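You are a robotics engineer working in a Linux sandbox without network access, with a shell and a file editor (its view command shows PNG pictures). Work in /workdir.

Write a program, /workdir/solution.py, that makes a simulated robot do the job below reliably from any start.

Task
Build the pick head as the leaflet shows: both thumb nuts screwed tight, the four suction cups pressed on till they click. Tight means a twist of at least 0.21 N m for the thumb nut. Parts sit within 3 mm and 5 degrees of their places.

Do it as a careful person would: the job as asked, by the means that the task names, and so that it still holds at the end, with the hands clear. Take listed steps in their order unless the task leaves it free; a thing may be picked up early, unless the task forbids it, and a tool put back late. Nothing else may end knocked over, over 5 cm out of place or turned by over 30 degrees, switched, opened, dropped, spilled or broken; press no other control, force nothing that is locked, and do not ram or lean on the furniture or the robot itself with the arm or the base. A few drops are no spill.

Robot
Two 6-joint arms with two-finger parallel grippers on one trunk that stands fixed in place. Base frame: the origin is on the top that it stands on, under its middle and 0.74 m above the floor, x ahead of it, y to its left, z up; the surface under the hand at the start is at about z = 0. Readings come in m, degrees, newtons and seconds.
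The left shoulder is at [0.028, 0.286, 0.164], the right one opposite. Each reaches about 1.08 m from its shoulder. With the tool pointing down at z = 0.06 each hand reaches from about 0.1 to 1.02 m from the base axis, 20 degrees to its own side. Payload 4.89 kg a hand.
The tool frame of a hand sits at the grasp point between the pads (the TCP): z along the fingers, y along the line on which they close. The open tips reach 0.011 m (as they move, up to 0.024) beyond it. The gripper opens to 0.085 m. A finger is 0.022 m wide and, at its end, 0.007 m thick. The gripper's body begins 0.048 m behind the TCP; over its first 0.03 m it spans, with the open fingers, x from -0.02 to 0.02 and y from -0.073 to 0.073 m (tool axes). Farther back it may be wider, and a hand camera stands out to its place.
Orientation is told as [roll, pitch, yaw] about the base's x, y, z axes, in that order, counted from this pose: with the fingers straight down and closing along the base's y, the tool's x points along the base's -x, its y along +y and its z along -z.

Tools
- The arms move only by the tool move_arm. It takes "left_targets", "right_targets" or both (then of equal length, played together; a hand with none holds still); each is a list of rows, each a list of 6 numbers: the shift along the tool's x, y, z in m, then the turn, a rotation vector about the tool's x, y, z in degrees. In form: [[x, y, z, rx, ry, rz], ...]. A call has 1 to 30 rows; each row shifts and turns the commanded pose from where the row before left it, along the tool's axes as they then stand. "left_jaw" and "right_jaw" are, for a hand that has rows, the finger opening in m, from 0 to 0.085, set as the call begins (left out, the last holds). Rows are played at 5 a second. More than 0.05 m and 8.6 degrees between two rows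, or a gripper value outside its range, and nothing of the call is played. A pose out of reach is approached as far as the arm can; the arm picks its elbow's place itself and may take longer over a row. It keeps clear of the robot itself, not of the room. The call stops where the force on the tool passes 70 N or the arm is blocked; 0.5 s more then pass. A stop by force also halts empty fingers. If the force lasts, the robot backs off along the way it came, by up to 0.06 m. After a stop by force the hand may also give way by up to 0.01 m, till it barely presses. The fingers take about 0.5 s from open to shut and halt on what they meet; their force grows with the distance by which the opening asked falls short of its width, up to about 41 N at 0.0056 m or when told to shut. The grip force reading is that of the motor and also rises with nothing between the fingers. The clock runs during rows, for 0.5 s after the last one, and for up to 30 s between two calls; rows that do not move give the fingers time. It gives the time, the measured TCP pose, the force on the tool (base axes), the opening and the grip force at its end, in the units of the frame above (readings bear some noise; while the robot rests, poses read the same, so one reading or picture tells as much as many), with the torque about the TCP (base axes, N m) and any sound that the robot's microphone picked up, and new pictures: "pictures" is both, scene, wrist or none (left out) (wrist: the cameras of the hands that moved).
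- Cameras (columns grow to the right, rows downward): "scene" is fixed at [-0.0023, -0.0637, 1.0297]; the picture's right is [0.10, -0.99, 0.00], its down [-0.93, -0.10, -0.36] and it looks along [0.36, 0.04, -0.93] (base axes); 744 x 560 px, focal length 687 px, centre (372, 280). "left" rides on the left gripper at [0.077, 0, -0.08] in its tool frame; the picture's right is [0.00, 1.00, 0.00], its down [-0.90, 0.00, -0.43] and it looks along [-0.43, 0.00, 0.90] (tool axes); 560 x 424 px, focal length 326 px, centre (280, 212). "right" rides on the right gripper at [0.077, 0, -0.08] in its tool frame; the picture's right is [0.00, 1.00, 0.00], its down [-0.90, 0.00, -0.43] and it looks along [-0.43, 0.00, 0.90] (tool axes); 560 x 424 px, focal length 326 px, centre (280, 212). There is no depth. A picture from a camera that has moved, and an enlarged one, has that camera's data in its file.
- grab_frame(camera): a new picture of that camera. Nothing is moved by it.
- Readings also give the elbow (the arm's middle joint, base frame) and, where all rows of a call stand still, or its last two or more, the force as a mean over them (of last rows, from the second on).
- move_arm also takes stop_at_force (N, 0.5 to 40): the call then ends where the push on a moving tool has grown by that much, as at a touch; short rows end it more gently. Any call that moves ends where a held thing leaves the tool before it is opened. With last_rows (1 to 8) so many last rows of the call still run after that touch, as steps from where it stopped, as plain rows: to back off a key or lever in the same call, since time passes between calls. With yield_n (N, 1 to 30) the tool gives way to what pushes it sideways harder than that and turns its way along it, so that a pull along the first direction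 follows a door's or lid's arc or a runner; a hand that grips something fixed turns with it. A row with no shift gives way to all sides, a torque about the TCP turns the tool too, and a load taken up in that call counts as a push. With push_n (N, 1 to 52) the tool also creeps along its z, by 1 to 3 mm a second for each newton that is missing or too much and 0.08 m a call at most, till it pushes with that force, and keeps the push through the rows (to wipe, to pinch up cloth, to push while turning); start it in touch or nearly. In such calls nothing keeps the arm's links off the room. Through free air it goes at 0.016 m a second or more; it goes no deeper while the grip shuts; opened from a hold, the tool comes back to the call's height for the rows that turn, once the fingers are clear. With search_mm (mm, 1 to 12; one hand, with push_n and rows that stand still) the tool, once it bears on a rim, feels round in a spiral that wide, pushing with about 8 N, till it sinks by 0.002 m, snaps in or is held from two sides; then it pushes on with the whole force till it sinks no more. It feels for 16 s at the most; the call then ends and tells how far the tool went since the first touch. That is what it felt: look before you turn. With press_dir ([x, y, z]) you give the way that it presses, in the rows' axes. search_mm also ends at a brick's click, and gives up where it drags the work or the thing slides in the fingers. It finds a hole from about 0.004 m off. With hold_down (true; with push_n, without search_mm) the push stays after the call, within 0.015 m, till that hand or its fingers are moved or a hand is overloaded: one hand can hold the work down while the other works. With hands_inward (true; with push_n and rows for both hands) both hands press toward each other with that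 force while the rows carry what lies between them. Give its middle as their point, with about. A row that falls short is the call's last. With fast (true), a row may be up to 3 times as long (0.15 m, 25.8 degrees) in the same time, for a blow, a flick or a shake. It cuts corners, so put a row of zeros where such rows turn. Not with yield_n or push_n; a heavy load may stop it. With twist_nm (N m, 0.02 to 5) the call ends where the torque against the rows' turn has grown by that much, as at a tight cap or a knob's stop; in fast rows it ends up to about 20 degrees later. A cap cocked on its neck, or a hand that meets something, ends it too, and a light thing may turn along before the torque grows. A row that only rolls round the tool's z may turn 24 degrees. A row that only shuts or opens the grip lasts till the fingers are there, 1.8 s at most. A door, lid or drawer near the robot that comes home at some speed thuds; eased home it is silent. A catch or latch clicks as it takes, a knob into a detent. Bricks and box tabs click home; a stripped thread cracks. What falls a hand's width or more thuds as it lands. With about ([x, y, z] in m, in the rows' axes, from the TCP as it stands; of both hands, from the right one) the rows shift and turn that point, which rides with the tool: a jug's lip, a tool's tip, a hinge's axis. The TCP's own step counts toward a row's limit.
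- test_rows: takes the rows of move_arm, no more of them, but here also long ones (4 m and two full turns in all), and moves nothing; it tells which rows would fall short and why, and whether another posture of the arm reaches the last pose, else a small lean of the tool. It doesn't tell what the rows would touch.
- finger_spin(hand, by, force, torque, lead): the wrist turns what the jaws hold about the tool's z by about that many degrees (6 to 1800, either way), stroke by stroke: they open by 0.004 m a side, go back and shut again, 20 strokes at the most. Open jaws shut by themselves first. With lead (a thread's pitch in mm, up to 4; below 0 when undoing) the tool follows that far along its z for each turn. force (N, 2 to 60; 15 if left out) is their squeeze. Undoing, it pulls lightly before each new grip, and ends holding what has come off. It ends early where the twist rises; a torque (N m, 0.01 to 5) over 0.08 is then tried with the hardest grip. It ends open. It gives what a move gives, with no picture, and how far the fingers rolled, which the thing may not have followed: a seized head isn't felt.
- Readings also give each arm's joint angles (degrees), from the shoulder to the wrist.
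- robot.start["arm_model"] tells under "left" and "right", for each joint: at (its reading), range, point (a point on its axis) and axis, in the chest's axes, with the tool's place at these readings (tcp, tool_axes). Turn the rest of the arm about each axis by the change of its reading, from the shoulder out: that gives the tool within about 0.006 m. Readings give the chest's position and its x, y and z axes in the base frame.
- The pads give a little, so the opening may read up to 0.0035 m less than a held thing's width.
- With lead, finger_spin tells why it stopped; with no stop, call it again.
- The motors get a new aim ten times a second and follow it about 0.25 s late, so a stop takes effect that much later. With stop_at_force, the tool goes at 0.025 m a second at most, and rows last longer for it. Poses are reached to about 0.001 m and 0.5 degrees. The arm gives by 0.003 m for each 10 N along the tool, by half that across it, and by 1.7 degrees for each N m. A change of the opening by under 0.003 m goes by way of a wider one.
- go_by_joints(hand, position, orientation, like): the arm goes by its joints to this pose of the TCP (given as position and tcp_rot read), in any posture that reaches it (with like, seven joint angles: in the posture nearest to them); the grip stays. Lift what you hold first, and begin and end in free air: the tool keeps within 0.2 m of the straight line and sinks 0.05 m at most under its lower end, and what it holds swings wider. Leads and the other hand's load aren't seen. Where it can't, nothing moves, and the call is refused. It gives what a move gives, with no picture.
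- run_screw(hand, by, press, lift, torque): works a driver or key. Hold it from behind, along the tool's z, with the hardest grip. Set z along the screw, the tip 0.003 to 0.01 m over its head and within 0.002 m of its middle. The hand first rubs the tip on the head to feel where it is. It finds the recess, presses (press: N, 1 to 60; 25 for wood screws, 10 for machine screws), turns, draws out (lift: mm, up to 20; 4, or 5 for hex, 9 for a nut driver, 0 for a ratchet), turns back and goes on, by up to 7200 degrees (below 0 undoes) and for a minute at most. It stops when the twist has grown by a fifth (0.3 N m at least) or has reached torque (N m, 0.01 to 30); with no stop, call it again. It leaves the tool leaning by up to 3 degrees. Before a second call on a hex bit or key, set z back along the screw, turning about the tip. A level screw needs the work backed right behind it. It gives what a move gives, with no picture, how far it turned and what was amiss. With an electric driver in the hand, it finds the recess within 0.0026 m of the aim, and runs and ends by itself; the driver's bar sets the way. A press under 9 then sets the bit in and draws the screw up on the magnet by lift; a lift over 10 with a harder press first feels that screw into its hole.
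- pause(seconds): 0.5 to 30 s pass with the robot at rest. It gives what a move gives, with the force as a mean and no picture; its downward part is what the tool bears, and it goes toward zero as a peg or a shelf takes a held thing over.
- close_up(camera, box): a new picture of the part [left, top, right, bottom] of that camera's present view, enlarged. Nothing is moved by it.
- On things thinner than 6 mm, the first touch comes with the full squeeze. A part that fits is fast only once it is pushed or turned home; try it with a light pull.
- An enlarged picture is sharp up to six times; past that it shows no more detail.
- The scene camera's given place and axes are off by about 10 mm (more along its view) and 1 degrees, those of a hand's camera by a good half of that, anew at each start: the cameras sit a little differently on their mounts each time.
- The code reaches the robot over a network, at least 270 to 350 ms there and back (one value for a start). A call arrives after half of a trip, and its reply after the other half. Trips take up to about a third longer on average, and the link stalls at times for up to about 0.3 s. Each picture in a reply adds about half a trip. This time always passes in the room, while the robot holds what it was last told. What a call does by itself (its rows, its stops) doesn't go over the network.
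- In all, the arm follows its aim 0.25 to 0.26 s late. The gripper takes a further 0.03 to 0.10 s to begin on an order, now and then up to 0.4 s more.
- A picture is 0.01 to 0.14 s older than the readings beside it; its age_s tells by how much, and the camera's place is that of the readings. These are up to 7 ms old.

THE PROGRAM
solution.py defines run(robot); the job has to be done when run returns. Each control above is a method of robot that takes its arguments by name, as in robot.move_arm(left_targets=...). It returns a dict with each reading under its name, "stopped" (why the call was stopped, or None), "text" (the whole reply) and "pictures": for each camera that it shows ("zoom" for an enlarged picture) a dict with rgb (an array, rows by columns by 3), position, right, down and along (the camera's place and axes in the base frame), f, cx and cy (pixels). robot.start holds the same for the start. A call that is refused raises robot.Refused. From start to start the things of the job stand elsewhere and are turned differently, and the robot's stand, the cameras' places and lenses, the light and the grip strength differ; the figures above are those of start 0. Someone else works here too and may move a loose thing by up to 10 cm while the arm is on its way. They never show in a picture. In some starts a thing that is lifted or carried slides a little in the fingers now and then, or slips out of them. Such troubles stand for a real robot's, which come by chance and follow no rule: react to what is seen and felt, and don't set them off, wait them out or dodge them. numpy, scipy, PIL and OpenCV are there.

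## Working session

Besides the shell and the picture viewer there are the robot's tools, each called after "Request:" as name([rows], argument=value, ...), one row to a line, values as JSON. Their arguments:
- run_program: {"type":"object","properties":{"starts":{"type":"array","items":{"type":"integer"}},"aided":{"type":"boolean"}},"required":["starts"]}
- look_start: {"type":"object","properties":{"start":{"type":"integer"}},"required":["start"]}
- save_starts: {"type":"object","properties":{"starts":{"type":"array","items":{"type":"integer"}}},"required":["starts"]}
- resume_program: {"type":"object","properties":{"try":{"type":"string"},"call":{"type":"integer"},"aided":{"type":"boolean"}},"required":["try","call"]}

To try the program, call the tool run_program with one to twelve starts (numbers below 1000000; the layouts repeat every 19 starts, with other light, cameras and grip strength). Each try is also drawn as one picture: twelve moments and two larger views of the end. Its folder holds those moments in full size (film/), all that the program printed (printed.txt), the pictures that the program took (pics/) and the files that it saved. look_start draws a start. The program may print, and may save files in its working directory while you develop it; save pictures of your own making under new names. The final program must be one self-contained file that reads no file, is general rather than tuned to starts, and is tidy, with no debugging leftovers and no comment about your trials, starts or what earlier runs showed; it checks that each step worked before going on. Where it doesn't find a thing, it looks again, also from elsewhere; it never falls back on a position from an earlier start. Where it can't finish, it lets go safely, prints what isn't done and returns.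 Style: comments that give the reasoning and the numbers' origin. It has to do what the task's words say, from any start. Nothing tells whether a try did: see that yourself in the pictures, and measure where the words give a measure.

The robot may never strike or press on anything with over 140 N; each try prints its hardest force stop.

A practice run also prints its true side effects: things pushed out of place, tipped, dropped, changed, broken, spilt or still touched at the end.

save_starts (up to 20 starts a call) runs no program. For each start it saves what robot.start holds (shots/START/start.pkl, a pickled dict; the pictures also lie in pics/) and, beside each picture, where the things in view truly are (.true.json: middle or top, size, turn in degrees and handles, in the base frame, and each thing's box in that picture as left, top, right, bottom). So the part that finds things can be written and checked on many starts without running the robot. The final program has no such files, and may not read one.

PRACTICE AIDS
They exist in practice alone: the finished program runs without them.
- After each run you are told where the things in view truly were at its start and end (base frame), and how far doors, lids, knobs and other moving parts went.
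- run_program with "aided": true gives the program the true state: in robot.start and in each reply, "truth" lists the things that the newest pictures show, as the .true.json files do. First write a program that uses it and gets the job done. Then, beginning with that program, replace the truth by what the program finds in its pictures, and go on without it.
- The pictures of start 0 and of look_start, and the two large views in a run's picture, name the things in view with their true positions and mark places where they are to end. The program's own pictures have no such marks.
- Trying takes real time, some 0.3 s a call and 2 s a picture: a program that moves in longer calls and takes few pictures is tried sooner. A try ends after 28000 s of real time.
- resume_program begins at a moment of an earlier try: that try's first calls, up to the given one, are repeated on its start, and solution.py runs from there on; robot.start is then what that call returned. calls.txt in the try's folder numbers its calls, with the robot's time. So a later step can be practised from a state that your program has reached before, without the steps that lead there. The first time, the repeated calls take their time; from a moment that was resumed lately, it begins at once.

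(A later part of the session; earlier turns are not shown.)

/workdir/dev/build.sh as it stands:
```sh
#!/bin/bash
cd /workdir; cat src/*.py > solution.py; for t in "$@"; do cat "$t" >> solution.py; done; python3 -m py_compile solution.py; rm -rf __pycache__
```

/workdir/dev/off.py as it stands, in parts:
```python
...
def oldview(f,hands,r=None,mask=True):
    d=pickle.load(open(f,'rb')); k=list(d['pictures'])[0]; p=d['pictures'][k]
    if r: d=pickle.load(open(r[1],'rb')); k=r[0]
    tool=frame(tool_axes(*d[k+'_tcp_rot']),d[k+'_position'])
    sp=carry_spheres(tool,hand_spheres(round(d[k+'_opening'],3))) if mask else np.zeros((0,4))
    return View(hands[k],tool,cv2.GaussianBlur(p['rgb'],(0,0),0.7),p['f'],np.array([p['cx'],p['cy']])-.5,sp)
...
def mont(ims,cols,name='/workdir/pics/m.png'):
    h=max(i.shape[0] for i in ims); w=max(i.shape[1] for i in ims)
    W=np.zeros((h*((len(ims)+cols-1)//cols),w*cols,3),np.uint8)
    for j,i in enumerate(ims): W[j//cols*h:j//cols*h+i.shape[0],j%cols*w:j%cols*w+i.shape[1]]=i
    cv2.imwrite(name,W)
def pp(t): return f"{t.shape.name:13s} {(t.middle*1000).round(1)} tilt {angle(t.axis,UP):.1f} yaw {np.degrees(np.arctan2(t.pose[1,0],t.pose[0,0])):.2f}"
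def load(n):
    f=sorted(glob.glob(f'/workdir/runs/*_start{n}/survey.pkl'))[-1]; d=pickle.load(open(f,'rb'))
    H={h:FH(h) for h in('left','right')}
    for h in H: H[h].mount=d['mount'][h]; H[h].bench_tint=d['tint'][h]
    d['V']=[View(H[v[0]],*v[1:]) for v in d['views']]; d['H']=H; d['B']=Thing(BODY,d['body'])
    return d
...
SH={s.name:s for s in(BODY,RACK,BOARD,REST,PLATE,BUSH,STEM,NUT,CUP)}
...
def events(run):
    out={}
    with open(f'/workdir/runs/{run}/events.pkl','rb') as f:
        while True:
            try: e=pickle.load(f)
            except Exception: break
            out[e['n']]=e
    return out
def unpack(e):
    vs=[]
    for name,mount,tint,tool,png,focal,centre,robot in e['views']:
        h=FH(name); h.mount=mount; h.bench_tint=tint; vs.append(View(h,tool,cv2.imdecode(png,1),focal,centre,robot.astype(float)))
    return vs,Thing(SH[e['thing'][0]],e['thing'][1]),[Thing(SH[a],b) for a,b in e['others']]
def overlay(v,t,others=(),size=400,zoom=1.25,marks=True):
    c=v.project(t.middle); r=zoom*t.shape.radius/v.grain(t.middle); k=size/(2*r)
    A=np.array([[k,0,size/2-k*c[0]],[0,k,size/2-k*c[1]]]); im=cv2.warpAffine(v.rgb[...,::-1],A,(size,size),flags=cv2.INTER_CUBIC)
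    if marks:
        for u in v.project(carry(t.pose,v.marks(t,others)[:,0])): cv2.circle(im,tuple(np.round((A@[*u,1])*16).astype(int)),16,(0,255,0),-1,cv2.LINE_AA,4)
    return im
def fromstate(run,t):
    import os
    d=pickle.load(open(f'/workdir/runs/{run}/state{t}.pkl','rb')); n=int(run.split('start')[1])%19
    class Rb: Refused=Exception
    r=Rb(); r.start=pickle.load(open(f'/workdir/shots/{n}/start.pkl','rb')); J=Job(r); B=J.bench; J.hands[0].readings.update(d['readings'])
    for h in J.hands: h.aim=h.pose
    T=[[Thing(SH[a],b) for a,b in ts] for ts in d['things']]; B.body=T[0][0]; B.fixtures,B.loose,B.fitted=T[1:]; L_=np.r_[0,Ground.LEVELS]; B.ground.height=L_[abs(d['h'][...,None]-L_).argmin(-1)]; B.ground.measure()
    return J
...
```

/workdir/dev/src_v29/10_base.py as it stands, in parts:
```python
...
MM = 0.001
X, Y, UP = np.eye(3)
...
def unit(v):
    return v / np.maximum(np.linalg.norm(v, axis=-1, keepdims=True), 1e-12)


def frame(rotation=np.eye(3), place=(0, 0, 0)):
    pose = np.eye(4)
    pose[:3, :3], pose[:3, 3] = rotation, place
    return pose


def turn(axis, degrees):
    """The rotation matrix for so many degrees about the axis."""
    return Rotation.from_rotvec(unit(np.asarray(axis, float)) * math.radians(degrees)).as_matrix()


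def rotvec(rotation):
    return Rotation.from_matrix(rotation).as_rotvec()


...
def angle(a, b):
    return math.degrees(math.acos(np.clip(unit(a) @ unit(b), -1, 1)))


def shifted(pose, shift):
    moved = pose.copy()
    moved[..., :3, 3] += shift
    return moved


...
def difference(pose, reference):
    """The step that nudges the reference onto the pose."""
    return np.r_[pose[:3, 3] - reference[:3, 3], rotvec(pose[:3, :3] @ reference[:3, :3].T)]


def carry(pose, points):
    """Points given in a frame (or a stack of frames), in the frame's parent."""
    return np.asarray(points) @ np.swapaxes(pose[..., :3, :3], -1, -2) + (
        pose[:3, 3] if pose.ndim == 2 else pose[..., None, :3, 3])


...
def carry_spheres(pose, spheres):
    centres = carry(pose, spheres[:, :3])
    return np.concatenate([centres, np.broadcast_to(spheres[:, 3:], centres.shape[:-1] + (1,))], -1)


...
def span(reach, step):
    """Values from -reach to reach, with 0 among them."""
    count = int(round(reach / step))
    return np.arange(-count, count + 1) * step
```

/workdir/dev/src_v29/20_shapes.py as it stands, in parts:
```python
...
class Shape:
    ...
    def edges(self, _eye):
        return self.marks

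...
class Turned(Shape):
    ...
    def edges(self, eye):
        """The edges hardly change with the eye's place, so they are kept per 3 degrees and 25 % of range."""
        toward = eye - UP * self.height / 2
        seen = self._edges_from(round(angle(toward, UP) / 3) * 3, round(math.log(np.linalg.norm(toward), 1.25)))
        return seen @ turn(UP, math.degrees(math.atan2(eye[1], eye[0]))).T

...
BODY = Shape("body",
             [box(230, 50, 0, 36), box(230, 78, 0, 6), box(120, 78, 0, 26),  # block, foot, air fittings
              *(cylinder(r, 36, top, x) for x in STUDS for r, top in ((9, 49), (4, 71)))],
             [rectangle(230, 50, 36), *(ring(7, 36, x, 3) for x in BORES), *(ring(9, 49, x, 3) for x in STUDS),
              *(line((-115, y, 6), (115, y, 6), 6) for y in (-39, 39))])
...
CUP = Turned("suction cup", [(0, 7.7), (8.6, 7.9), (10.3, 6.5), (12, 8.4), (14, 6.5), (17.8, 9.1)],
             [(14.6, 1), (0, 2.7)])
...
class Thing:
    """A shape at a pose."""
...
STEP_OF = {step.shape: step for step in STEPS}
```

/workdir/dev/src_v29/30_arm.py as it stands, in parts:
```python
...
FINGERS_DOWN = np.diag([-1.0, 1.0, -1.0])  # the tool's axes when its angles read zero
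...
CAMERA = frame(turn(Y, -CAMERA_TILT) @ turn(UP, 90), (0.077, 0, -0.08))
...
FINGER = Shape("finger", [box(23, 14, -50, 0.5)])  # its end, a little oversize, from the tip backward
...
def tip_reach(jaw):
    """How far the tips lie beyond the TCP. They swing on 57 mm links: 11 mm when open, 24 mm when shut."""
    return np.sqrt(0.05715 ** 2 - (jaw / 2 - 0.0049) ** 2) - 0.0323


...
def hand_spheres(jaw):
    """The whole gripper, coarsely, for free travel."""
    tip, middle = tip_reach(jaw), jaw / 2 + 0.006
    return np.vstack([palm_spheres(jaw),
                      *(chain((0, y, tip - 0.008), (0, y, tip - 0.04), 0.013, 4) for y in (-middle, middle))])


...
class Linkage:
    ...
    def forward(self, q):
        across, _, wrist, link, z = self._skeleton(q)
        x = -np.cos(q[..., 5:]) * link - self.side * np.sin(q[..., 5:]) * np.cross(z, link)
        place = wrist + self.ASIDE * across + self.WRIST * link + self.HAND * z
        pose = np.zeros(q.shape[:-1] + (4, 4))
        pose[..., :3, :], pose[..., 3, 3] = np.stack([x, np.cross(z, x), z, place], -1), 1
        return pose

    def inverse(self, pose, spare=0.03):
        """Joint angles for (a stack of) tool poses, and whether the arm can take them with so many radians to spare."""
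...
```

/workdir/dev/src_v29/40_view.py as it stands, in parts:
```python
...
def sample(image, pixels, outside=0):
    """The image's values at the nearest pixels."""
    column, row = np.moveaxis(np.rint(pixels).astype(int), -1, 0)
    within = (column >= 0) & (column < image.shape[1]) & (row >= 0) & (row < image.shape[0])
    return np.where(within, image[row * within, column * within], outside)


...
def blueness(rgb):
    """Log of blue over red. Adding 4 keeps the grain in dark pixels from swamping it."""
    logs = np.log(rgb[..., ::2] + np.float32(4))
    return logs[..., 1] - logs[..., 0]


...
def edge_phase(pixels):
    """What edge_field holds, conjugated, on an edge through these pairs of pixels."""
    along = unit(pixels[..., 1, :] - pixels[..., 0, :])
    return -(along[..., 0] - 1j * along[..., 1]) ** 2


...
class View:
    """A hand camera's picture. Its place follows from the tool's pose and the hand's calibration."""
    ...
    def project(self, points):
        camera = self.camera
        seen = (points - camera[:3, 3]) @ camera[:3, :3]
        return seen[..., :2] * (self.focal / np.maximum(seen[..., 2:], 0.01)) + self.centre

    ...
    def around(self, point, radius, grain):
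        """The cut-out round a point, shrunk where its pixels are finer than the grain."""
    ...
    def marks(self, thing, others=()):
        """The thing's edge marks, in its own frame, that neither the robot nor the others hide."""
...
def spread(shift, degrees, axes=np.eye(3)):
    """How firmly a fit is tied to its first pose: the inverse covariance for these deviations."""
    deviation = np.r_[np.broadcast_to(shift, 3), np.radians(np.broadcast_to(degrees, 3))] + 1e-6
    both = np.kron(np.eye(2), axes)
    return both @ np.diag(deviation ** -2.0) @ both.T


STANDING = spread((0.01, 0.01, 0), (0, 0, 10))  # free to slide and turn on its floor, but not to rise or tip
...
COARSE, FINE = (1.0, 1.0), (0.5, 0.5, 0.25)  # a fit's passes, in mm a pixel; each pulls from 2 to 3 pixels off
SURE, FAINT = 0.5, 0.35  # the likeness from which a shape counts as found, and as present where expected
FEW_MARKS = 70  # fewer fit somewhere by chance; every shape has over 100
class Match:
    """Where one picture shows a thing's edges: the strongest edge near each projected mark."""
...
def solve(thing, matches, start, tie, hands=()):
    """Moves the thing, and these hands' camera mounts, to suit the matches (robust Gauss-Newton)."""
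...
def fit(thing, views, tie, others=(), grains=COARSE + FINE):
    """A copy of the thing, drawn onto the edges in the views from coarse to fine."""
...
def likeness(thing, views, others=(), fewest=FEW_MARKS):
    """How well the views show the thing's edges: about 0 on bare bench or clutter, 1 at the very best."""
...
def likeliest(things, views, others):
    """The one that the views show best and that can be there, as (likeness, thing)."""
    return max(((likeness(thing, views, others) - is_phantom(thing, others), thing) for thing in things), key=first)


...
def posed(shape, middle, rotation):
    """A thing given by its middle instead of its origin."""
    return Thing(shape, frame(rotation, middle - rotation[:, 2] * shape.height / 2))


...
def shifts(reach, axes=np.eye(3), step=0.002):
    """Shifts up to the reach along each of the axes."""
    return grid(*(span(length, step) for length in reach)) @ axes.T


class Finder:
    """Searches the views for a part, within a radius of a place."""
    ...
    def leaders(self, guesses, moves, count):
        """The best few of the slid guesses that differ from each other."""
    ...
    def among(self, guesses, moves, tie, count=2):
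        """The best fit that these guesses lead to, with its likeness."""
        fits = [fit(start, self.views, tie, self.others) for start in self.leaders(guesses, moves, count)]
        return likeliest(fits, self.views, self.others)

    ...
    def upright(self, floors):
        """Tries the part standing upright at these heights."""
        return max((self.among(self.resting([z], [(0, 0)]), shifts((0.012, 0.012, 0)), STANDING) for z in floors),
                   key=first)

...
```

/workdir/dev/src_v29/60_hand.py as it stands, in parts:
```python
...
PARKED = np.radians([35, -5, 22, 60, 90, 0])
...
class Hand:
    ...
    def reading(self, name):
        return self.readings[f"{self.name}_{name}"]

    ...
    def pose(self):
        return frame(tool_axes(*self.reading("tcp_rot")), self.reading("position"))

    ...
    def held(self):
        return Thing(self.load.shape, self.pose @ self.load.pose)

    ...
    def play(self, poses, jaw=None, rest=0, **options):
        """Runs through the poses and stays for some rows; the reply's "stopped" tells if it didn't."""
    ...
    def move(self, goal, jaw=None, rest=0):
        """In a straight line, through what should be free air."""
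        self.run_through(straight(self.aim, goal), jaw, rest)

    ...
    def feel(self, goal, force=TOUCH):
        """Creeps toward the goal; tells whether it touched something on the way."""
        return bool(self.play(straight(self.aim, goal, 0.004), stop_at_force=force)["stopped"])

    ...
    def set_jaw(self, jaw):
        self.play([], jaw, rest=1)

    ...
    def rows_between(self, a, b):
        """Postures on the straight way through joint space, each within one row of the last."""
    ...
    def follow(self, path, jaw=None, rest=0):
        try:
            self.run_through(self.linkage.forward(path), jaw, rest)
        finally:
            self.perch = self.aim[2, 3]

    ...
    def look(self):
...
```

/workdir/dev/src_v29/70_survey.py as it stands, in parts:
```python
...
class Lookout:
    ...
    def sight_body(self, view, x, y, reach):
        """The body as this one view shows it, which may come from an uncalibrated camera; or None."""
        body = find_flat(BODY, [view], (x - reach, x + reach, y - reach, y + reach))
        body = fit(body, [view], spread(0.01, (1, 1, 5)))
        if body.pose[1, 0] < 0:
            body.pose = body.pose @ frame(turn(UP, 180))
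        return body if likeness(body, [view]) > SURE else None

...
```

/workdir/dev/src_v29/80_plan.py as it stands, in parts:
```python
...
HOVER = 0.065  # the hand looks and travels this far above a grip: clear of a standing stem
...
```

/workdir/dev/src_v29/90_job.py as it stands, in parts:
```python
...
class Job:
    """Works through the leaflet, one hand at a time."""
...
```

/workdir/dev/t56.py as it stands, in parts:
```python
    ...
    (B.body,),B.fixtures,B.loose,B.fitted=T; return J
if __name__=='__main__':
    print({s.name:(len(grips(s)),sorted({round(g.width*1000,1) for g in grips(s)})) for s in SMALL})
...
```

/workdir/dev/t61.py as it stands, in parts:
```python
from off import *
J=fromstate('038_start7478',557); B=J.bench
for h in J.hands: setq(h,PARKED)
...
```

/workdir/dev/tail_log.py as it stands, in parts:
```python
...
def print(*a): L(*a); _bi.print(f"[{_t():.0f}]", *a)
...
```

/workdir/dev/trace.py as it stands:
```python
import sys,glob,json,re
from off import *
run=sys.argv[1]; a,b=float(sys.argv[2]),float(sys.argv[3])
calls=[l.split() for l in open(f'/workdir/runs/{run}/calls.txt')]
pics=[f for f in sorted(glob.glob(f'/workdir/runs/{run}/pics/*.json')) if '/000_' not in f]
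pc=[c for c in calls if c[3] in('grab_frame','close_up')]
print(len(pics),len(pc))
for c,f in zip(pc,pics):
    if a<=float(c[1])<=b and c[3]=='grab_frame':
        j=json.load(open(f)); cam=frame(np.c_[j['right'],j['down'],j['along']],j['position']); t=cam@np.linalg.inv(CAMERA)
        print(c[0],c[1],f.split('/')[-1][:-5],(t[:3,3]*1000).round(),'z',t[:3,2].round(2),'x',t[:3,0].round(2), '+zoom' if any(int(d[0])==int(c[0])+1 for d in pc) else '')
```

```bash
cd /workdir/dev; cat > t62.py <<'EOF'
from off import *
import json
R='/workdir/runs/037_start7344/pics/'
J=fromstate('038_start7478',557); h=J.hands[0]
def V(n,jaw=0.085,mask=True):
    f=glob.glob(R+f'{n:03d}_*.json')[0]; j=json.load(open(f)); cam=frame(Rotation.from_matrix(np.c_[j['right'],j['down'],j['along']]).as_matrix(),j['position']); t=cam@np.linalg.inv(CAMERA)
    return View(h,t,cv2.GaussianBlur(cv2.imread(f[:-4]+'png')[...,::-1],(0,0),.7),j['f'],np.array([j['cx'],j['cy']])-.5,carry_spheres(t,hand_spheres(jaw)) if mask else np.zeros((0,4)))
print([f[-13:] for f in sorted(glob.glob(R+'06*left.json'))])
vs=[V(n) for n in (10,13,60,int(sorted(glob.glob(R+'06*left.json'))[1][-13:-10]))]
b=blueness(V(439).rgb); h.bench_tint=float(np.median(b[(b>.15)&(b<.75)]))
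M=[]; body=Thing(BODY,frame(turn(UP,90),(0.28,0.005,0)))
for v in vs:
    seen=J.lookout.sight_body(v,0.28,0,0.15); M.append(Match(v,seen,v.marks(seen,[seen]),2))
    if len(M)%2==0:
        for _ in range(2):
            solve(body,M,body.pose,STANDING,[h]); M=[Match(m.view,body,m.view.marks(body,[body]),2) for m in M]
print(pp(body),difference(h.mount,CAMERA))
ims=[]
for pre,zs in ((421,[429]),(440,[447,450])):
    z=V(pre,mask=False); p=z.tool[:3,3]*[1,1,0]
    like,cup=Finder(CUP,[z],p,0.03,[]).upright([0]); print(like,pp(cup))
    tool=shifted(z.tool,-HOVER*UP); load=np.linalg.inv(tool)@cup.pose; load[1,3]=0; print('load',load[:3,3]*1000)
    for n in zs:
        zoom=[V(n,mask=False)]; tool=zoom[0].tool; held=Thing(CUP,tool@load); shape=CUP; w=0.018
        half, tip = w / 2 + 0.0063, tip_reach(w)
        fingers = [Thing(FINGER, tool @ frame(place=(0, y, tip))) for y in (-half, half)]
        level = unit(np.cross(tool[:3, 1], UP)); axes = np.c_[level, tool[:3, 1], np.cross(level, tool[:3, 1])]
        tilted = [posed(shape, held.middle, turn(axes[:, 1], tilt) @ held.pose[:3, :3]) for tilt in span(24, math.degrees(min(0.07, 0.0025 / shape.radius)))]
        finder = Finder(shape, zoom, held.middle, shape.radius + 0.012, fingers)
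        k=fit(held, zoom, spread(0.0007, 0.5), fingers, FINE)
        kept = likeness(k, zoom, fingers, fewest=20), k
        slid = finder.among([held], shifts((0, 0, 0.012), axes), spread((0.00015, 0.0003, 0.003), 0.3, axes))
        turned = finder.among(tilted, shifts((0.01, 0, 0.012), axes), spread((0.002, 0.0003, 0.003), (0.3, 4, 0.3), axes))
        for nm,(l,t) in (('kept',kept),('slid',slid),('turned',turned)):
            print(n,nm,round(l,2),((t.middle-held.middle)@axes*1000).round(1),round(angle(t.axis,held.axis),1))
            if n!=450: ims.append(overlay(zoom[0],t,fingers,size=380))
mont(ims,3)
EOF
OMP_NUM_THREADS=1 timeout 500 python3 t62.py
```

```text
['060_left.json', '063_left.json', '065_left.json', '069_left.json']
body          [280.1   5.2  35.5] tilt 0.0 yaw 89.68 [ 0.0023  0.0012 -0.0053 -0.0046 -0.0013 -0.0049]
0.819926828585357 suction cup   [ 107.  -139.4    8.9] tilt 0.0 yaw -5.20
load [ 1.8257  0.     27.7066]
429 kept 0.57 [ 0.2  0.1 -1.1] 0.2
429 slid 0.31 [0.  0.1 6.8] 0.0
429 turned 0.32 [ 0.1  0.1 14.1] 14.8
0.7949662131177158 suction cup   [ 318.7 -395.7    8.9] tilt 0.0 yaw -7.53
load [ 2.2547  0.     29.2419]
447 kept 0.15 [-0.   0.2 -0.4] 0.0
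447 slid 0.62 [0.  0.1 3.9] 0.0
447 turned 0.62 [-0.4  0.1  4.2] 0.4
450 kept 0.16 [-0.1  0.1 -0.3] 0.1
450 slid 0.3 [ 0.   0.2 12.1] 0.1
450 turned 0.6 [-0.2  0.2  4.3] 0.2
```

```bash
cd /workdir/dev; cat > mk_loads.py <<'EOF'
from off import *
import re
out=[]
for d in sorted(glob.glob('/workdir/runs/03[1-4]_*/events.pkl')):
    run=d.split('/')[-2]; log=open(d[:-10]+'log.txt').read().split('\n'); W={}; w=None
    for l in log:
        m=re.search(r"jaw': 0.0\} .* op([\d.]+)",l)
        if m: w=float(m[1])
        m=re.search(r"#(\d+) load .* L([\d.]+)",l)
        if m: W[int(m[1])]=(w,float(m[2]))
    for n,e in events(run).items():
        if e['tag']=='load' and n in W:
            sh=SH[e['thing'][0]]; ws=[b[2] for b in STEP_OF[sh].bands]+[sh.height*1000]
            e['w']=min(ws,key=lambda x:abs(x-.8-W[n][0]))*MM; e['L']=W[n][1]; e['run']=run; out.append(e)
pickle.dump(out,open('loads.pkl','wb'))
for nm in SH:
    L=[e['L'] for e in out if e['thing'][0]==nm]
    if L: print(nm,len(L),np.percentile(L,[0,2,10,50,90]).round(2), 'moved',sum(np.linalg.norm(e['start'][:3,3]-e['thing'][1][:3,3])>.002 for e in out if e['thing'][0]==nm))
for e in out:
    a,b=Thing(SH[e['thing'][0]],e['start']),Thing(SH[e['thing'][0]],e['thing'][1])
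    if math.dist(a.middle,b.middle)>.002 or angle(a.axis,b.axis)>2: print(e['run'][4:],e['n'],e['thing'][0][-4:],((b.middle-a.middle)*1000).round(1),round(angle(a.axis,b.axis),1),e['L'],end=' | ')
EOF
OMP_NUM_THREADS=1 timeout 500 python3 mk_loads.py
```

```text
keeper plate 43 [0.38 0.7  0.87 0.9  0.93] moved 1
guide bush 174 [0.17 0.33 0.64 0.78 0.86] moved 2
nozzle stem 184 [0.12 0.16 0.33 0.5  0.62] moved 6
thumb nut 84 [0.12 0.34 0.62 0.75 0.85] moved 1
suction cup 170 [0.06 0.12 0.21 0.44 0.6 ] moved 7
start1405 27 stem [-0.3 -0.2 -5.9] 0.2 0.61 | start1405 86  cup [ 0.  -0.8 -0.7] 15.7 0.56 | start1607 41 stem [-0.1 -0.  -3.5] 0.5 0.59 | start1607 72  cup [0.1 0.  2.2] 0.0 0.65 | start1607 82  cup [0.1 0.1 3. ] 0.1 0.7 | start1910 48 stem [  0.1  -0.2 -10.4] 0.4 0.43 | start3297 50 stem [-0.5 -0.2  2. ] 0.2 0.51 | start3297 83  cup [0.  0.  3.6] 0.1 0.64 | start3555 5 bush [ 0.2  0.1 -3.7] 0.1 0.81 | start1910 46 stem [ 0.5  0.8 -2.9] 2.1 0.5 | start1910 63 stem [2.  1.5 5.8] 2.4 0.57 | start2091 81  cup [-0.  -0.1  2.5] 0.1 0.62 | start56 58 late [0.2 1.9 3.3] 5.7 0.94 | start4406 73  cup [ 0.1 -0.1  2.5] 0.1 0.6 | start4406 78  cup [-0.1  0.   2.4] 0.1 0.68 | start4810 23 bush [ 1.1 -1.3  3.3] 5.1 0.59 | start4947 54  nut [-0.1  0.2 -3.2] 0.2 0.79 | start4947 84  cup [ 0.1 -0.   2.5] 0.3 0.6 | 
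```

```bash
cd /workdir/dev; cat > t63.py <<'EOF'
from off import *
E=pickle.load(open('loads.pkl','rb'))
def setup(e,start=None):
    zoom,res,_=unpack(e); shape=res.shape; tool=zoom[0].tool; w=e['w']; held=Thing(shape,e['start'] if start is None else start)
    half, tip = w / 2 + 0.0063, tip_reach(w)
    fingers = [Thing(FINGER, tool @ frame(place=(0, y, tip))) for y in (-half, half)]
    level = unit(np.cross(tool[:3, 1], UP)); axes = np.c_[level, tool[:3, 1], np.cross(level, tool[:3, 1])]
    return zoom,held,res,fingers,axes
def hyps(zoom,held,fingers,axes):
    shape=held.shape
    tilted = [posed(shape, held.middle, turn(axes[:, 1], tilt) @ held.pose[:3, :3]) for tilt in span(24, math.degrees(min(0.07, 0.0025 / shape.radius)))]
    kept = likeness(fit(held, zoom, spread(0.0007, 0.5), fingers, FINE), zoom, fingers, fewest=20), held
    slid = likeliest([fit(Thing(shape, shifted(held.pose, m)), zoom, spread((0.0005, 0.0003, 0.002), 0.4, axes), fingers, FINE) for m in shifts((0,0,0.012),axes)],zoom,fingers)
    out=[kept,slid]
    for grain in (1.1,0.55):
        finder = Finder(shape, zoom, held.middle, shape.radius + 0.012, fingers, grain*MM)
        out.append(likeliest([fit(g,zoom,spread((0.002, 0.0003, 0.003), (0.3, 4, 0.3), axes),fingers,FINE if grain<1 else COARSE+FINE) for g in finder.leaders(tilted, shifts((0.01, 0, 0.012), axes, 0.002 if grain>1 else 0.0008),2 if grain>1 else 3)],zoom,fingers))
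    return out
if __name__=='__main__':
    k=int(sys.argv[1]); R=[]; t0=time.time()
    for i,e in enumerate(E):
        if i%2!=k or (e['thing'][0] not in('suction cup','nozzle stem') and e['L']>.6 and i%10>1): continue
        zoom,held,res,fingers,axes=setup(e)
        R.append((i,[(l,(t.middle-held.middle)@axes*1000,angle(t.axis,held.axis),t.pose) for l,t in hyps(zoom,held,fingers,axes)]))
    pickle.dump(R,open(f'/tmp/h{k}.pkl','wb')); print(len(R),time.time()-t0)
EOF
for k in 0 1; do OMP_NUM_THREADS=1 timeout 500 python3 t63.py $k & done; wait
cat > t64.py <<'EOF'
from off import *
E=pickle.load(open('loads.pkl','rb')); R=sum((pickle.load(open(f'/tmp/h{k}.pkl','rb')) for k in (0,1)),[])
for nm in SH:
    r=[h for i,h in R if E[i]['thing'][0]==nm]
    if not r: continue
    print(nm,len(r))
    for j,t in enumerate(('kept','slid','turn1.1','turn.55')):
        print('  ',t.ljust(8),'L',np.percentile([h[j][0] for h in r],[0,3,10,50,90]).round(2),'dz',np.percentile([h[j][1][2] for h in r],[0,3,10,50,90,97,100]).round(1),'dx',np.percentile([abs(h[j][1][0]) for h in r],[50,90,97]).round(1))
EOF
python3 t64.py
```

```text
218 48.14980721473694
218 49.648069620132446
keeper plate 10
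   kept     L [0.89 0.89 0.89 0.92 0.93] dz [0. 0. 0. 0. 0. 0. 0.] dx [0. 0. 0.]
   slid     L [0.9  0.9  0.91 0.92 0.94] dz [-3.6 -2.8 -1.  -0.4  0.1  0.2  0.2] dx [0.1 0.3 0.5]
   turn1.1  L [0.5  0.54 0.63 0.88 0.94] dz [-0.7 -0.6 -0.4  0.2  5.2  5.8  6.1] dx [1.4 5.5 5.7]
   turn.55  L [0.35 0.37 0.41 0.85 0.93] dz [-1.3 -1.1 -0.7  0.2  7.2  8.9  9.6] dx [ 1.5  9.6 10.6]
guide bush 50
   kept     L [0.18 0.48 0.76 0.82 0.9 ] dz [0. 0. 0. 0. 0. 0. 0.] dx [0. 0. 0.]
   slid     L [0.42 0.56 0.76 0.83 0.91] dz [-3.2 -2.7 -1.6 -0.7 -0.1  0.1  2.2] dx [0.4 0.6 0.7]
   turn1.1  L [0.3  0.33 0.42 0.81 0.9 ] dz [-2.9 -2.1 -1.6 -0.4  5.3 10.2 15.2] dx [0.5 5.3 7.8]
   turn.55  L [0.15 0.18 0.27 0.51 0.85] dz [-8.7 -2.6 -1.3  4.2 11.  11.9 12.7] dx [4.  7.  9.2]
nozzle stem 184
   kept     L [0.08 0.35 0.48 0.56 0.67] dz [0. 0. 0. 0. 0. 0. 0.] dx [0. 0. 0.]
   slid     L [0.25 0.44 0.49 0.57 0.67] dz [-10.3  -1.7  -0.7  -0.3   0.    0.5   5.8] dx [0.2 0.4 0.5]
   turn1.1  L [0.16 0.26 0.34 0.46 0.65] dz [-8.3 -3.9 -1.7  3.7 15.4 17.4 19.4] dx [ 3.8  9.7 10.7]
   turn.55  L [0.22 0.26 0.33 0.47 0.61] dz [-10.2  -5.5  -2.1   4.   13.6  16.9  18.1] dx [ 4.1  9.5 11.5]
thumb nut 22
   kept     L [0.66 0.71 0.75 0.81 0.87] dz [0. 0. 0. 0. 0. 0. 0.] dx [0. 0. 0.]
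   slid     L [0.69 0.72 0.75 0.8  0.87] dz [-0.9 -0.8 -0.7 -0.3  0.1  0.2  0.4] dx [0.3 0.8 0.9]
   turn1.1  L [0.45 0.49 0.71 0.8  0.86] dz [-1.4 -1.3 -0.9 -0.3  0.1  1.   1.9] dx [0.8 1.4 4.2]
   turn.55  L [0.41 0.46 0.51 0.78 0.85] dz [-1.3 -1.3 -1.2 -0.3  1.4  5.5  6.7] dx [0.9 5.3 6.2]
suction cup 170
   kept     L [0.06 0.23 0.52 0.61 0.68] dz [0. 0. 0. 0. 0. 0. 0.] dx [0. 0. 0.]
   slid     L [0.22 0.48 0.52 0.61 0.67] dz [-13.2  -0.9  -0.6   0.1   1.    2.    3.6] dx [0.2 0.6 0.7]
   turn1.1  L [0.21 0.26 0.3  0.43 0.61] dz [-13.4  -3.7  -0.1   5.6  12.9  13.9  16.4] dx [ 4.1  8.9 11.6]
   turn.55  L [0.24 0.3  0.35 0.45 0.6 ] dz [-12.5  -7.7  -4.3   2.9  10.2  11.1  12.2] dx [3.3 7.9 8.5]
```

```bash
cd /workdir/dev; cat > t65.py <<'EOF'
from t63 import *
def old(zoom,held,fingers,axes):
    shape=held.shape
    tilted = [posed(shape, held.middle, turn(axes[:, 1], tilt) @ held.pose[:3, :3]) for tilt in span(24, math.degrees(min(0.07, 0.0025 / shape.radius)))]
    finder = Finder(shape, zoom, held.middle, shape.radius + 0.012, fingers)
    kept = likeness(fit(held, zoom, spread(0.0007, 0.5), fingers, FINE), zoom, fingers, fewest=20), held
    slid = finder.among([held], shifts((0, 0, 0.012), axes), spread((0.00015, 0.0003, 0.003), 0.3, axes))
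    turned = finder.among(tilted, shifts((0.01, 0, 0.012), axes), spread((0.002, 0.0003, 0.003), (0.3, 4, 0.3), axes))
    return kept,slid,turned
def new(zoom,held,fingers,axes,grain=0.5,count=4):
    shape=held.shape
    kept = likeness(fit(held, zoom, spread(0.0007, 0.5), fingers, FINE), zoom, fingers, fewest=20), held
    slid = likeliest([fit(Thing(shape, shifted(held.pose, m)), zoom, spread((0.0005, 0.0003, 0.002), 0.4, axes), fingers, FINE) for m in shifts((0,0,0.012),axes)],zoom,fingers)
    cut=zoom[0].around(held.middle,shape.radius+0.012,grain*MM); field=cut.edges(shape); moves=shifts((0.01,0,0.012),axes,0.0008); C=[]
    for tilt in span(24, math.degrees(min(0.05, 0.0012 / shape.radius))):
        g=posed(shape, held.middle, turn(axes[:, 1], tilt) @ held.pose[:3, :3]); marks=carry(g.pose,cut.marks(g,fingers))
        sc=(sample(field,cut.project(marks[:,0]+moves[:,None]))@edge_phase(cut.project(marks))).real/max(len(marks),FEW_MARKS)
        C.append((sc.max(),Thing(shape,shifted(g.pose,moves[sc.argmax()]))))
    turned=likeliest([fit(g,zoom,spread((0.002, 0.0003, 0.003), (0.3, 4, 0.3), axes),fingers,FINE) for _,g in sorted(C,key=first)[-count:]],zoom,fingers)
    return kept,slid,turned
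if __name__=='__main__':
    k=int(sys.argv[1]); R=[]; rng=np.random.default_rng(k); T={}
    H=[(i,h) for i,h in pickle.load(open(f'/tmp/h{k}.pkl','rb')) if h[0][0]>.45 and h[1][0]<h[0][0]+.05]
    for i,h in H[::2]+[x for x in H[1::2] if E[x[0]]['thing'][0] in('keeper plate','thumb nut')]:
        e=E[i]; zoom,true,_,fingers,axes=setup(e)
        for mode in ('none','slid','turn'):
            d=np.array([0,0,rng.uniform(2,10)*rng.choice([-1,1])])*MM*(mode=='slid')+rng.uniform(-1,1,3)*[.005,0,.008]*(mode=='turn'); a=rng.uniform(-15,15)*(mode=='turn')
            held=posed(true.shape,true.middle+axes@d,turn(axes[:,1],a)@true.pose[:3,:3])
            for f in (old,new):
                t0=time.time(); R.append((i,mode,f.__name__,[(l,t.pose) for l,t in f(zoom,held,fingers,axes)])); T.setdefault((f.__name__,e['thing'][0]),[]).append(time.time()-t0)
    pickle.dump(R,open(f'/tmp/g{k}.pkl','wb'))
    if k: print({a:round(np.mean(b),2) for a,b in T.items()})
EOF
for k in 0 1; do OMP_NUM_THREADS=1 timeout 550 python3 t65.py $k & done; wait
cat > t66.py <<'EOF'
from off import *
E=pickle.load(open('loads.pkl','rb')); R=sum((pickle.load(open(f'/tmp/g{k}.pkl','rb')) for k in (0,1)),[])
for nm in SH:
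  for f,d1,d2 in (('old',.08,.16),('new',.08,.16),('new',.06,.12),('new',.05,.09)):
    row=[]
    for mode in ('none','slid','turn'):
        er=[]
        for i,m,ff,h in R:
            if E[i]['thing'][0]!=nm or m!=mode or ff!=f: continue
            P=max([h[0]]+[(l-d,p) for (l,p),d in ((h[1],d1),(h[2],d2)) if l>FAINT],key=first)[1]; T=E[i]['start']
            d=P[:3,3]-T[:3,3]; er.append(math.hypot(*d[:2])>.002 or abs(d[2])>.003 or angle(P[:3,2],T[:3,2])>5)
        if er: row.append(f"{mode} {sum(er)}/{len(er)}")
    if row: print(nm,f,d1,d2,*row)
EOF
python3 t66.py
```

```text
{('old', 'guide bush'): np.float64(0.06), ('new', 'guide bush'): np.float64(0.26), ('old', 'nozzle stem'): np.float64(0.07), ('new', 'nozzle stem'): np.float64(0.34), ('old', 'suction cup'): np.float64(0.05), ('new', 'suction cup'): np.float64(0.23), ('old', 'thumb nut'): np.float64(0.06), ('new', 'thumb nut'): np.float64(0.24), ('old', 'keeper plate'): np.float64(0.12), ('new', 'keeper plate'): np.float64(0.6)}
keeper plate old 0.08 0.16 none 0/9 slid 1/9 turn 4/9
keeper plate new 0.08 0.16 none 0/9 slid 1/9 turn 1/9
keeper plate new 0.06 0.12 none 0/9 slid 1/9 turn 0/9
keeper plate new 0.05 0.09 none 0/9 slid 1/9 turn 0/9
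guide bush old 0.08 0.16 none 0/29 slid 2/29 turn 6/29
guide bush new 0.08 0.16 none 0/29 slid 2/29 turn 4/29
guide bush new 0.06 0.12 none 0/29 slid 2/29 turn 3/29
guide bush new 0.05 0.09 none 0/29 slid 2/29 turn 2/29
nozzle stem old 0.08 0.16 none 0/86 slid 6/86 turn 59/86
nozzle stem new 0.08 0.16 none 0/86 slid 2/86 turn 34/86
nozzle stem new 0.06 0.12 none 1/86 slid 3/86 turn 31/86
nozzle stem new 0.05 0.09 none 2/86 slid 4/86 turn 27/86
thumb nut old 0.08 0.16 none 0/22 slid 0/22 turn 3/22
thumb nut new 0.08 0.16 none 0/22 slid 0/22 turn 3/22
thumb nut new 0.06 0.12 none 0/22 slid 0/22 turn 3/22
thumb nut new 0.05 0.09 none 0/22 slid 0/22 turn 3/22
suction cup old 0.08 0.16 none 0/79 slid 15/79 turn 48/79
suction cup new 0.08 0.16 none 0/79 slid 4/79 turn 13/79
suction cup new 0.06 0.12 none 0/79 slid 3/79 turn 10/79
suction cup new 0.05 0.09 none 0/79 slid 4/79 turn 9/79
```

```bash
cd /workdir; cat dev/ed.py; cat > dev/tail_map2.py <<'EOF'


def run(robot):
    import pickle, time
    J = Job(robot); out = []; t0 = time.time()
    for h in J.hands: h.move(shifted(h.aim, 0.05 * UP))
    for h in J.hands: h.follow(h.rows_between(h.joints, PARKED))
    c = J.hands[1].linkage.base * [1, 1, 0]; h = J.hands[0]; az = 65; d = turn(UP, az) @ X
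    A = lambda lean, roll: turn(UP, az) @ turn(Y, lean) @ FINGERS_DOWN @ turn(UP, roll)
    q, _ = h.linkage.inverse(frame(A(45, 180), c + 0.25 * d + 0.3 * UP)); h.follow(h.rows_between(h.joints, q))
    for jaw in (0.02, 0.04, 0.06, 0.085):
        h.set_jaw(jaw); h.play([], rest=3)
        for lean, roll, z in itertools.product((25, 45, 60), (180, 155, 110), (0.02, 0.032, 0.055, 0.08)):
            axes = A(lean, roll); r0 = {180: 0.136, 155: 0.15, 110: 0.165}[roll]
            P = [frame(axes, c + r * d + z * UP) for r in r0 - 0.002 * np.arange(27)]
            q1, able = h.linkage.inverse(shifted(P[0], 0.08 * d + 0.05 * UP))
            if not able: continue
            poses = [h.aim, *h.linkage.forward(np.linspace(h.joints, q1, 4)[1:]), *P]
            steps = [np.linalg.inv(a) @ b for a, b in itertools.pairwise(poses)]
            rows = [np.r_[s[:3, 3], np.degrees(rotvec(s[:3, :3]))].tolist() for s in steps]
            try: text = robot.test_rows(**{h.name + '_targets': rows})['text']
            except robot.Refused as e: text = 'REFUSED ' + str(e)
            out.append((h.name, jaw, az, lean, roll, z, np.array(poses), text))
    pickle.dump(out, open('map.pkl', 'wb')); print(len(out), time.time() - t0)
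    def R(tag, f):
        try: res = f()
        except Setback as e: res = str(e) + h.readings['text'].split('\n')[-1][-110:]
        p = h.pose[:3, 3] - c; print(tag, f"r{math.hypot(*p[:2])*1000:.1f} z{p[2]*1000:.1f} op{h.opening*1000:.0f}", h.reading('wrist_force'), res)
    at = lambda r, z: frame(A(45, 180), c + r * d + z * UP)
    R('hover', lambda: h.move(at(0.14, 0.1), 0.085))
    for r, way in ((0.104, d), (0.102, d + 0.5 * UP), (0.102, d + UP)):
        R('down', lambda: h.move(at(0.135, 0.03), 0.085)); R('in', lambda: h.feel(at(r, 0.03))); R('shut', lambda: h.set_jaw(0.018))
        if way is d: h.look()
        R('out', lambda: h.move(shifted(h.aim, 0.035 * way))); R('up', lambda: h.move(at(0.14, 0.1)))
    h.move(at(0.25, 0.3))
EOF
dev/build.sh dev/tail_map2.py
```

```text
def sub(f,a,b,n=1):
    f='/workdir/'+f; s=open(f).read(); assert s.count(a)>=1,(f,a); open(f,'w').write(s.replace(a,b) if n==0 else s.replace(a,b,n))
def between(f,a,b,new):
    f='/workdir/'+f; s=open(f).read(); i=s.index(a); j=s.index(b,i) if b else len(s); open(f,'w').write(s[:i]+new+s[j:])
```

Request:
resume_program(try="037_start6942", call=1)

```text
start 6942: the program ran to its end; ended at 104 s after 177 calls; force stops 0; side effects: none; picture: runs/040_start6942/film.png
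truly, at the start (base frame, m): guide bush middle [0.211, 0.261, 0.014], turned 16.0 degrees; nozzle stem middle [0.172, 0.204, 0.029], turned -16.0 degrees; guide bush middle [0.229, 0.123, 0.014], turned -117.0 degrees; nozzle stem middle [0.381, 0.245, 0.029], turned 130.0 degrees; guide bush middle [0.336, 0.302, 0.014], turned 73.0 degrees; nozzle stem middle [0.453, 0.205, 0.029], turned 112.0 degrees; guide bush middle [0.354, 0.096, 0.014], turned -20.0 degrees; nozzle stem middle [0.378, 0.35, 0.029], turned -47.0 degrees; keeper plate middle [0.433, -0.063, 0.018], turned -94.0 degrees; suction cup middle [0.205, -0.131, 0.009], turned 170.0 degrees; suction cup middle [0.23, -0.413, 0.009], turned -72.0 degrees; suction cup middle [0.325, -0.42, 0.009], turned 105.0 degrees; suction cup middle [0.236, -0.314, 0.008], turned 101.0 degrees; thumb nut middle [0.391, -0.29, 0.007], turned -24.0 degrees; thumb nut middle [0.268, -0.366, 0.017], turned -83.0 degrees; leaflet middle [0.609, -0.127, 0.133], turned -93.0 degrees
truly, at the end (base frame, m): guide bush middle [0.211, 0.261, 0.014], turned 16.0 degrees; nozzle stem middle [0.172, 0.204, 0.029], turned -16.0 degrees; guide bush middle [0.229, 0.123, 0.014], turned -117.0 degrees; keeper plate middle [0.433, -0.063, 0.018], turned -94.0 degrees; suction cup middle [0.205, -0.131, 0.009], turned 170.0 degrees; suction cup middle [0.23, -0.413, 0.009], turned -72.0 degrees; suction cup middle [0.325, -0.42, 0.009], turned 105.0 degrees; suction cup middle [0.236, -0.314, 0.008], turned 101.0 degrees; thumb nut middle [0.391, -0.29, 0.007], turned -24.0 degrees; thumb nut middle [0.268, -0.366, 0.017], turned -83.0 degrees; peg board middle [0.295, -0.29, 0.008], turned -90.0 degrees; pick head body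 middle [0.28, -0.045, 0.035], turned -90.0 degrees; plate rest middle [0.433, -0.063, 0.007], turned -94.0 degrees
144 96.37918663024902
hover r135.4 z100.2 op85 [0.0, -0.6, -0.8] None
down r132.9 z31.5 op85 [0.2, 1.0, -0.2] None
in r104.7 z29.9 op85 [0.0, -0.4, 0.5] False
shut r107.2 z29.3 op19 [11.2, 2.1, -2.2] None
out r139.8 z30.4 op18 [-0.7, 0.8, -0.2] None
up r140.8 z100.7 op18 [-0.6, -0.6, 0.5] None
down r134.9 z30.2 op85 [0.6, 0.2, 0.7] None
in r107.5 z30.5 op85 [-0.4, 0.2, -0.7] the left arm fell shortchest axes: [[1.0, 0.0, 0.0], [0.0, 1.0, 0.0], [0.0, 0.0, 1.0]]
shut r108.8 z29.5 op18 [2.1, 1.2, -2.4] None
out r143.5 z48.3 op18 [0.5, -0.7, 0.0] None
up r139.4 z101.1 op18 [0.1, -0.5, 0.9] None
down r136.4 z28.3 op85 [0.7, 0.6, -0.8] None
in r106.7 z30.6 op85 [-0.9, 0.6, 0.6] the left arm fell shortchest axes: [[1.0, 0.0, 0.0], [0.0, 1.0, 0.0], [0.0, 0.0, 1.0]]
shut r108.7 z29.5 op18 [3.7, 3.0, -1.6] None
out r142.4 z64.3 op18 [-0.9, 0.3, 0.6] None
up r138.5 z100.9 op18 [0.6, -0.7, 0.6] None
```

```bash
cd /workdir/dev; cat > balk3.py <<'EOF'
from off import *
import re
from scipy import optimize
c=np.array([.06,-.4198,0])
O=pickle.load(open('/workdir/runs/040_start6942/map.pkl','rb')); T={}; D=[]
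for name,jaw,az,lean,roll,z,P,text in O:
    m=re.search(r"\(row (\d+): ([^;]*); short by ([\d.]+)",text)
    if not m: s=text[:9]
    else:
        k=int(m[1]); r=np.linalg.norm((P[k,:3,3]-c)[:2])*1000; s=f"{r:.0f}/{float(m[3])*1000:.0f}{'' if 'body' in m[2] else '*'}{'!' if k<=4 else ''}"
        if 'body' in m[2] and k>4: D.append((jaw,shifted(P[k],-c),lean,roll,z))
    T.setdefault((jaw,lean),[]).append(s.ljust(8))
print('roll 180 z20 32 55 80 | roll 155 | roll 110')
for k,v in T.items(): print(str(k).ljust(12),*v)
def res(x):
    zc,R,back,side,k=x; out=[]
    for jaw,P,*_ in D:
        p=carry(P,np.array([(0,s*(jaw/2+side),tip_reach(jaw)-back) for s in(-1,1)]))
        out.append(np.linalg.norm((p-[0,0,zc])*[1,1,k],axis=1).min()-R)
    return np.array(out)*1000
for fix in (0,1):
    f=(lambda x:res([*x[:4],1])) if fix else res
    s=optimize.least_squares(f,[.05,.11,.008,.006,1],loss='soft_l1',x_scale=[.01,.01,.01,.01,1]); print(s.x,np.percentile(f(s.x),[0,5,25,50,75,95,100]))
for d,r in zip(D,f(s.x)):
    if abs(r)>5: print(d[0],*d[2:],round(r),end=' | ')
EOF
OMP_NUM_THREADS=1 python3 balk3.py; ls ../runs/040_start6942/pics; cp ../runs/040_start6942/pics/$(ls ../runs/040_start6942/pics | grep left.png | tail -1) ../pics/m.png
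```

```text
roll 180 z20 32 55 80 | roll 155 | roll 110
(0.02, 25)   108/3    114/3    120/5    120/5    108/4    114/4    122/3    126/4*   127/4    127/4    129/3    129/3   
(0.02, 45)   104/5    116/5    126/4    126/4    108/5    120/4    126/4    124/5    121/4    129/4    131/4    129/3   
(0.02, 60)   104/3    122/5    128/3    124/4    110/4    126/4    126/4    124/4    123/5    131/3    131/3    119/4   
(0.04, 25)   106/4    112/4    120/3    120/3    110/3    114/4    124/4    128/3*   135/4    135/4    135/5    135/4   
(0.04, 45)   104/4    116/4    124/3    124/3    110/5    122/4    124/4    118/3    133/4    135/5    135/5    every row
(0.04, 60)   102/4    122/4    124/4    120/5    114/3    124/3    124/3    118/5    133/4    133/4    133/4    every row
(0.06, 25)   104/4    110/3    114/5    116/4    106/4    114/5    126/3*   130/5*   141/4    143/3    143/3    127/3*  
(0.06, 45)   100/5    114/3    118/3    116/4    110/4    118/4    118/4    112/5*   139/5    139/5    139/5    every row
(0.06, 60)   100/4    118/4    118/4    114/4    114/4    116/3    116/3    110/4    135/3    135/3    131/5    every row
(0.085, 25)  96/3     100/5    108/5*   122/5*   114/3    118/4    132/4*   146/4*   149/3    149/3    149/3    135/4*  
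(0.085, 45)  92/4     104/3    104/3    106/4*   114/5    114/5    114/5    130/3*   141/4    141/4    123/4    117/5*  
(0.085, 60)  90/5     102/4    102/4    96/3     110/4    110/4    110/3    112/5*   133/3    133/3    every row every row
[0.057  0.1164 0.0151 0.0021 1.398 ] [-10.2173  -5.5018  -2.3105   0.166    2.2933   5.1929   9.5003]
[0.062  0.1141 0.0137 0.0027 1.    ] [-14.9983  -7.1741  -3.0692  -0.0069   2.2633   5.3155   7.8853]
0.02 25 110 0.02 7 | 0.02 45 180 0.02 -5 | 0.02 45 180 0.055 5 | 0.02 45 155 0.02 -7 | 0.02 60 180 0.02 -8 | 0.02 60 180 0.055 5 | 0.02 60 155 0.02 -7 | 0.02 60 110 0.08 -8 | 0.04 25 155 0.032 -6 | 0.04 45 180 0.055 6 | 0.04 45 180 0.08 6 | 0.04 45 155 0.02 -7 | 0.04 45 155 0.08 -6 | 0.04 60 180 0.02 -7 | 0.04 60 180 0.032 7 | 0.04 60 155 0.08 -5 | 0.06 25 155 0.02 -10 | 0.06 25 155 0.032 -7 | 0.06 45 180 0.032 5 | 0.06 45 155 0.02 -7 | 0.06 45 155 0.055 -6 | 0.06 60 180 0.032 8 | 0.06 60 155 0.055 -6 | 0.06 60 155 0.08 -8 | 0.085 45 110 0.055 -15 | 177_left.json
177_left.png
```

View /workdir/pics/m.png

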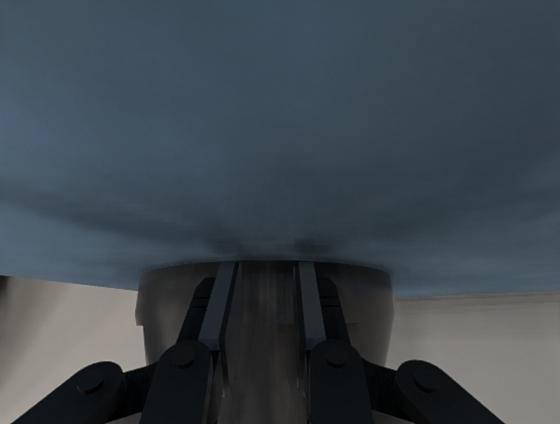

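```bash
cd /workdir/dev; OMP_NUM_THREADS=1 python3 trace.py 037_start6808 0 2700 | tail -3; ls ../runs/037_start6808/pics | tail -3;  ls ../runs/037_start6808/film; grep -c . ../runs/037_start6808/calls.txt; grep -h "search bush" ../runs/032_start2497/log.txt | tail -2;  grep -h "search " ../runs/029_start699/log.txt | tail -2
```

```text
860 2558.6 924_left [ 156. -336.  213.] z [ 0.    0.01 -1.  ] x [0.5  0.87 0.01] 
862 2560.9 926_left [ 166. -343.  212.] z [ 0.    0.01 -1.  ] x [0.71 0.71 0.01] 
866 2576.7 930_left [ 132. -345.  305.] z [ 0.   -0.43 -0.9 ] x [-0.   -0.9   0.43] 
926_left.png
930_left.json
930_left.png
00_0s.png
01_63s.png
02_124s.png
03_211s.png
04_332s.png
05_525s.png
06_817s.png
07_1208s.png
08_1489s.png
09_1839s.png
10_2147s.png
11_2608s.png
871
[ 450.2 c202]   #29 search bush [142.  411.7   9.2] t81.4 L0.66
[ 477.4 c216]   #31 search bush [141.8 411.6   8.9] t81.5 L0.65
[ 215.6 c72]   #4 search stem [146.9  12.4  29.2] t0.0 L0.67
[ 293.5 c107]   #10 search bush [132.4 358.5   9.4] t78.0 L0.78
```

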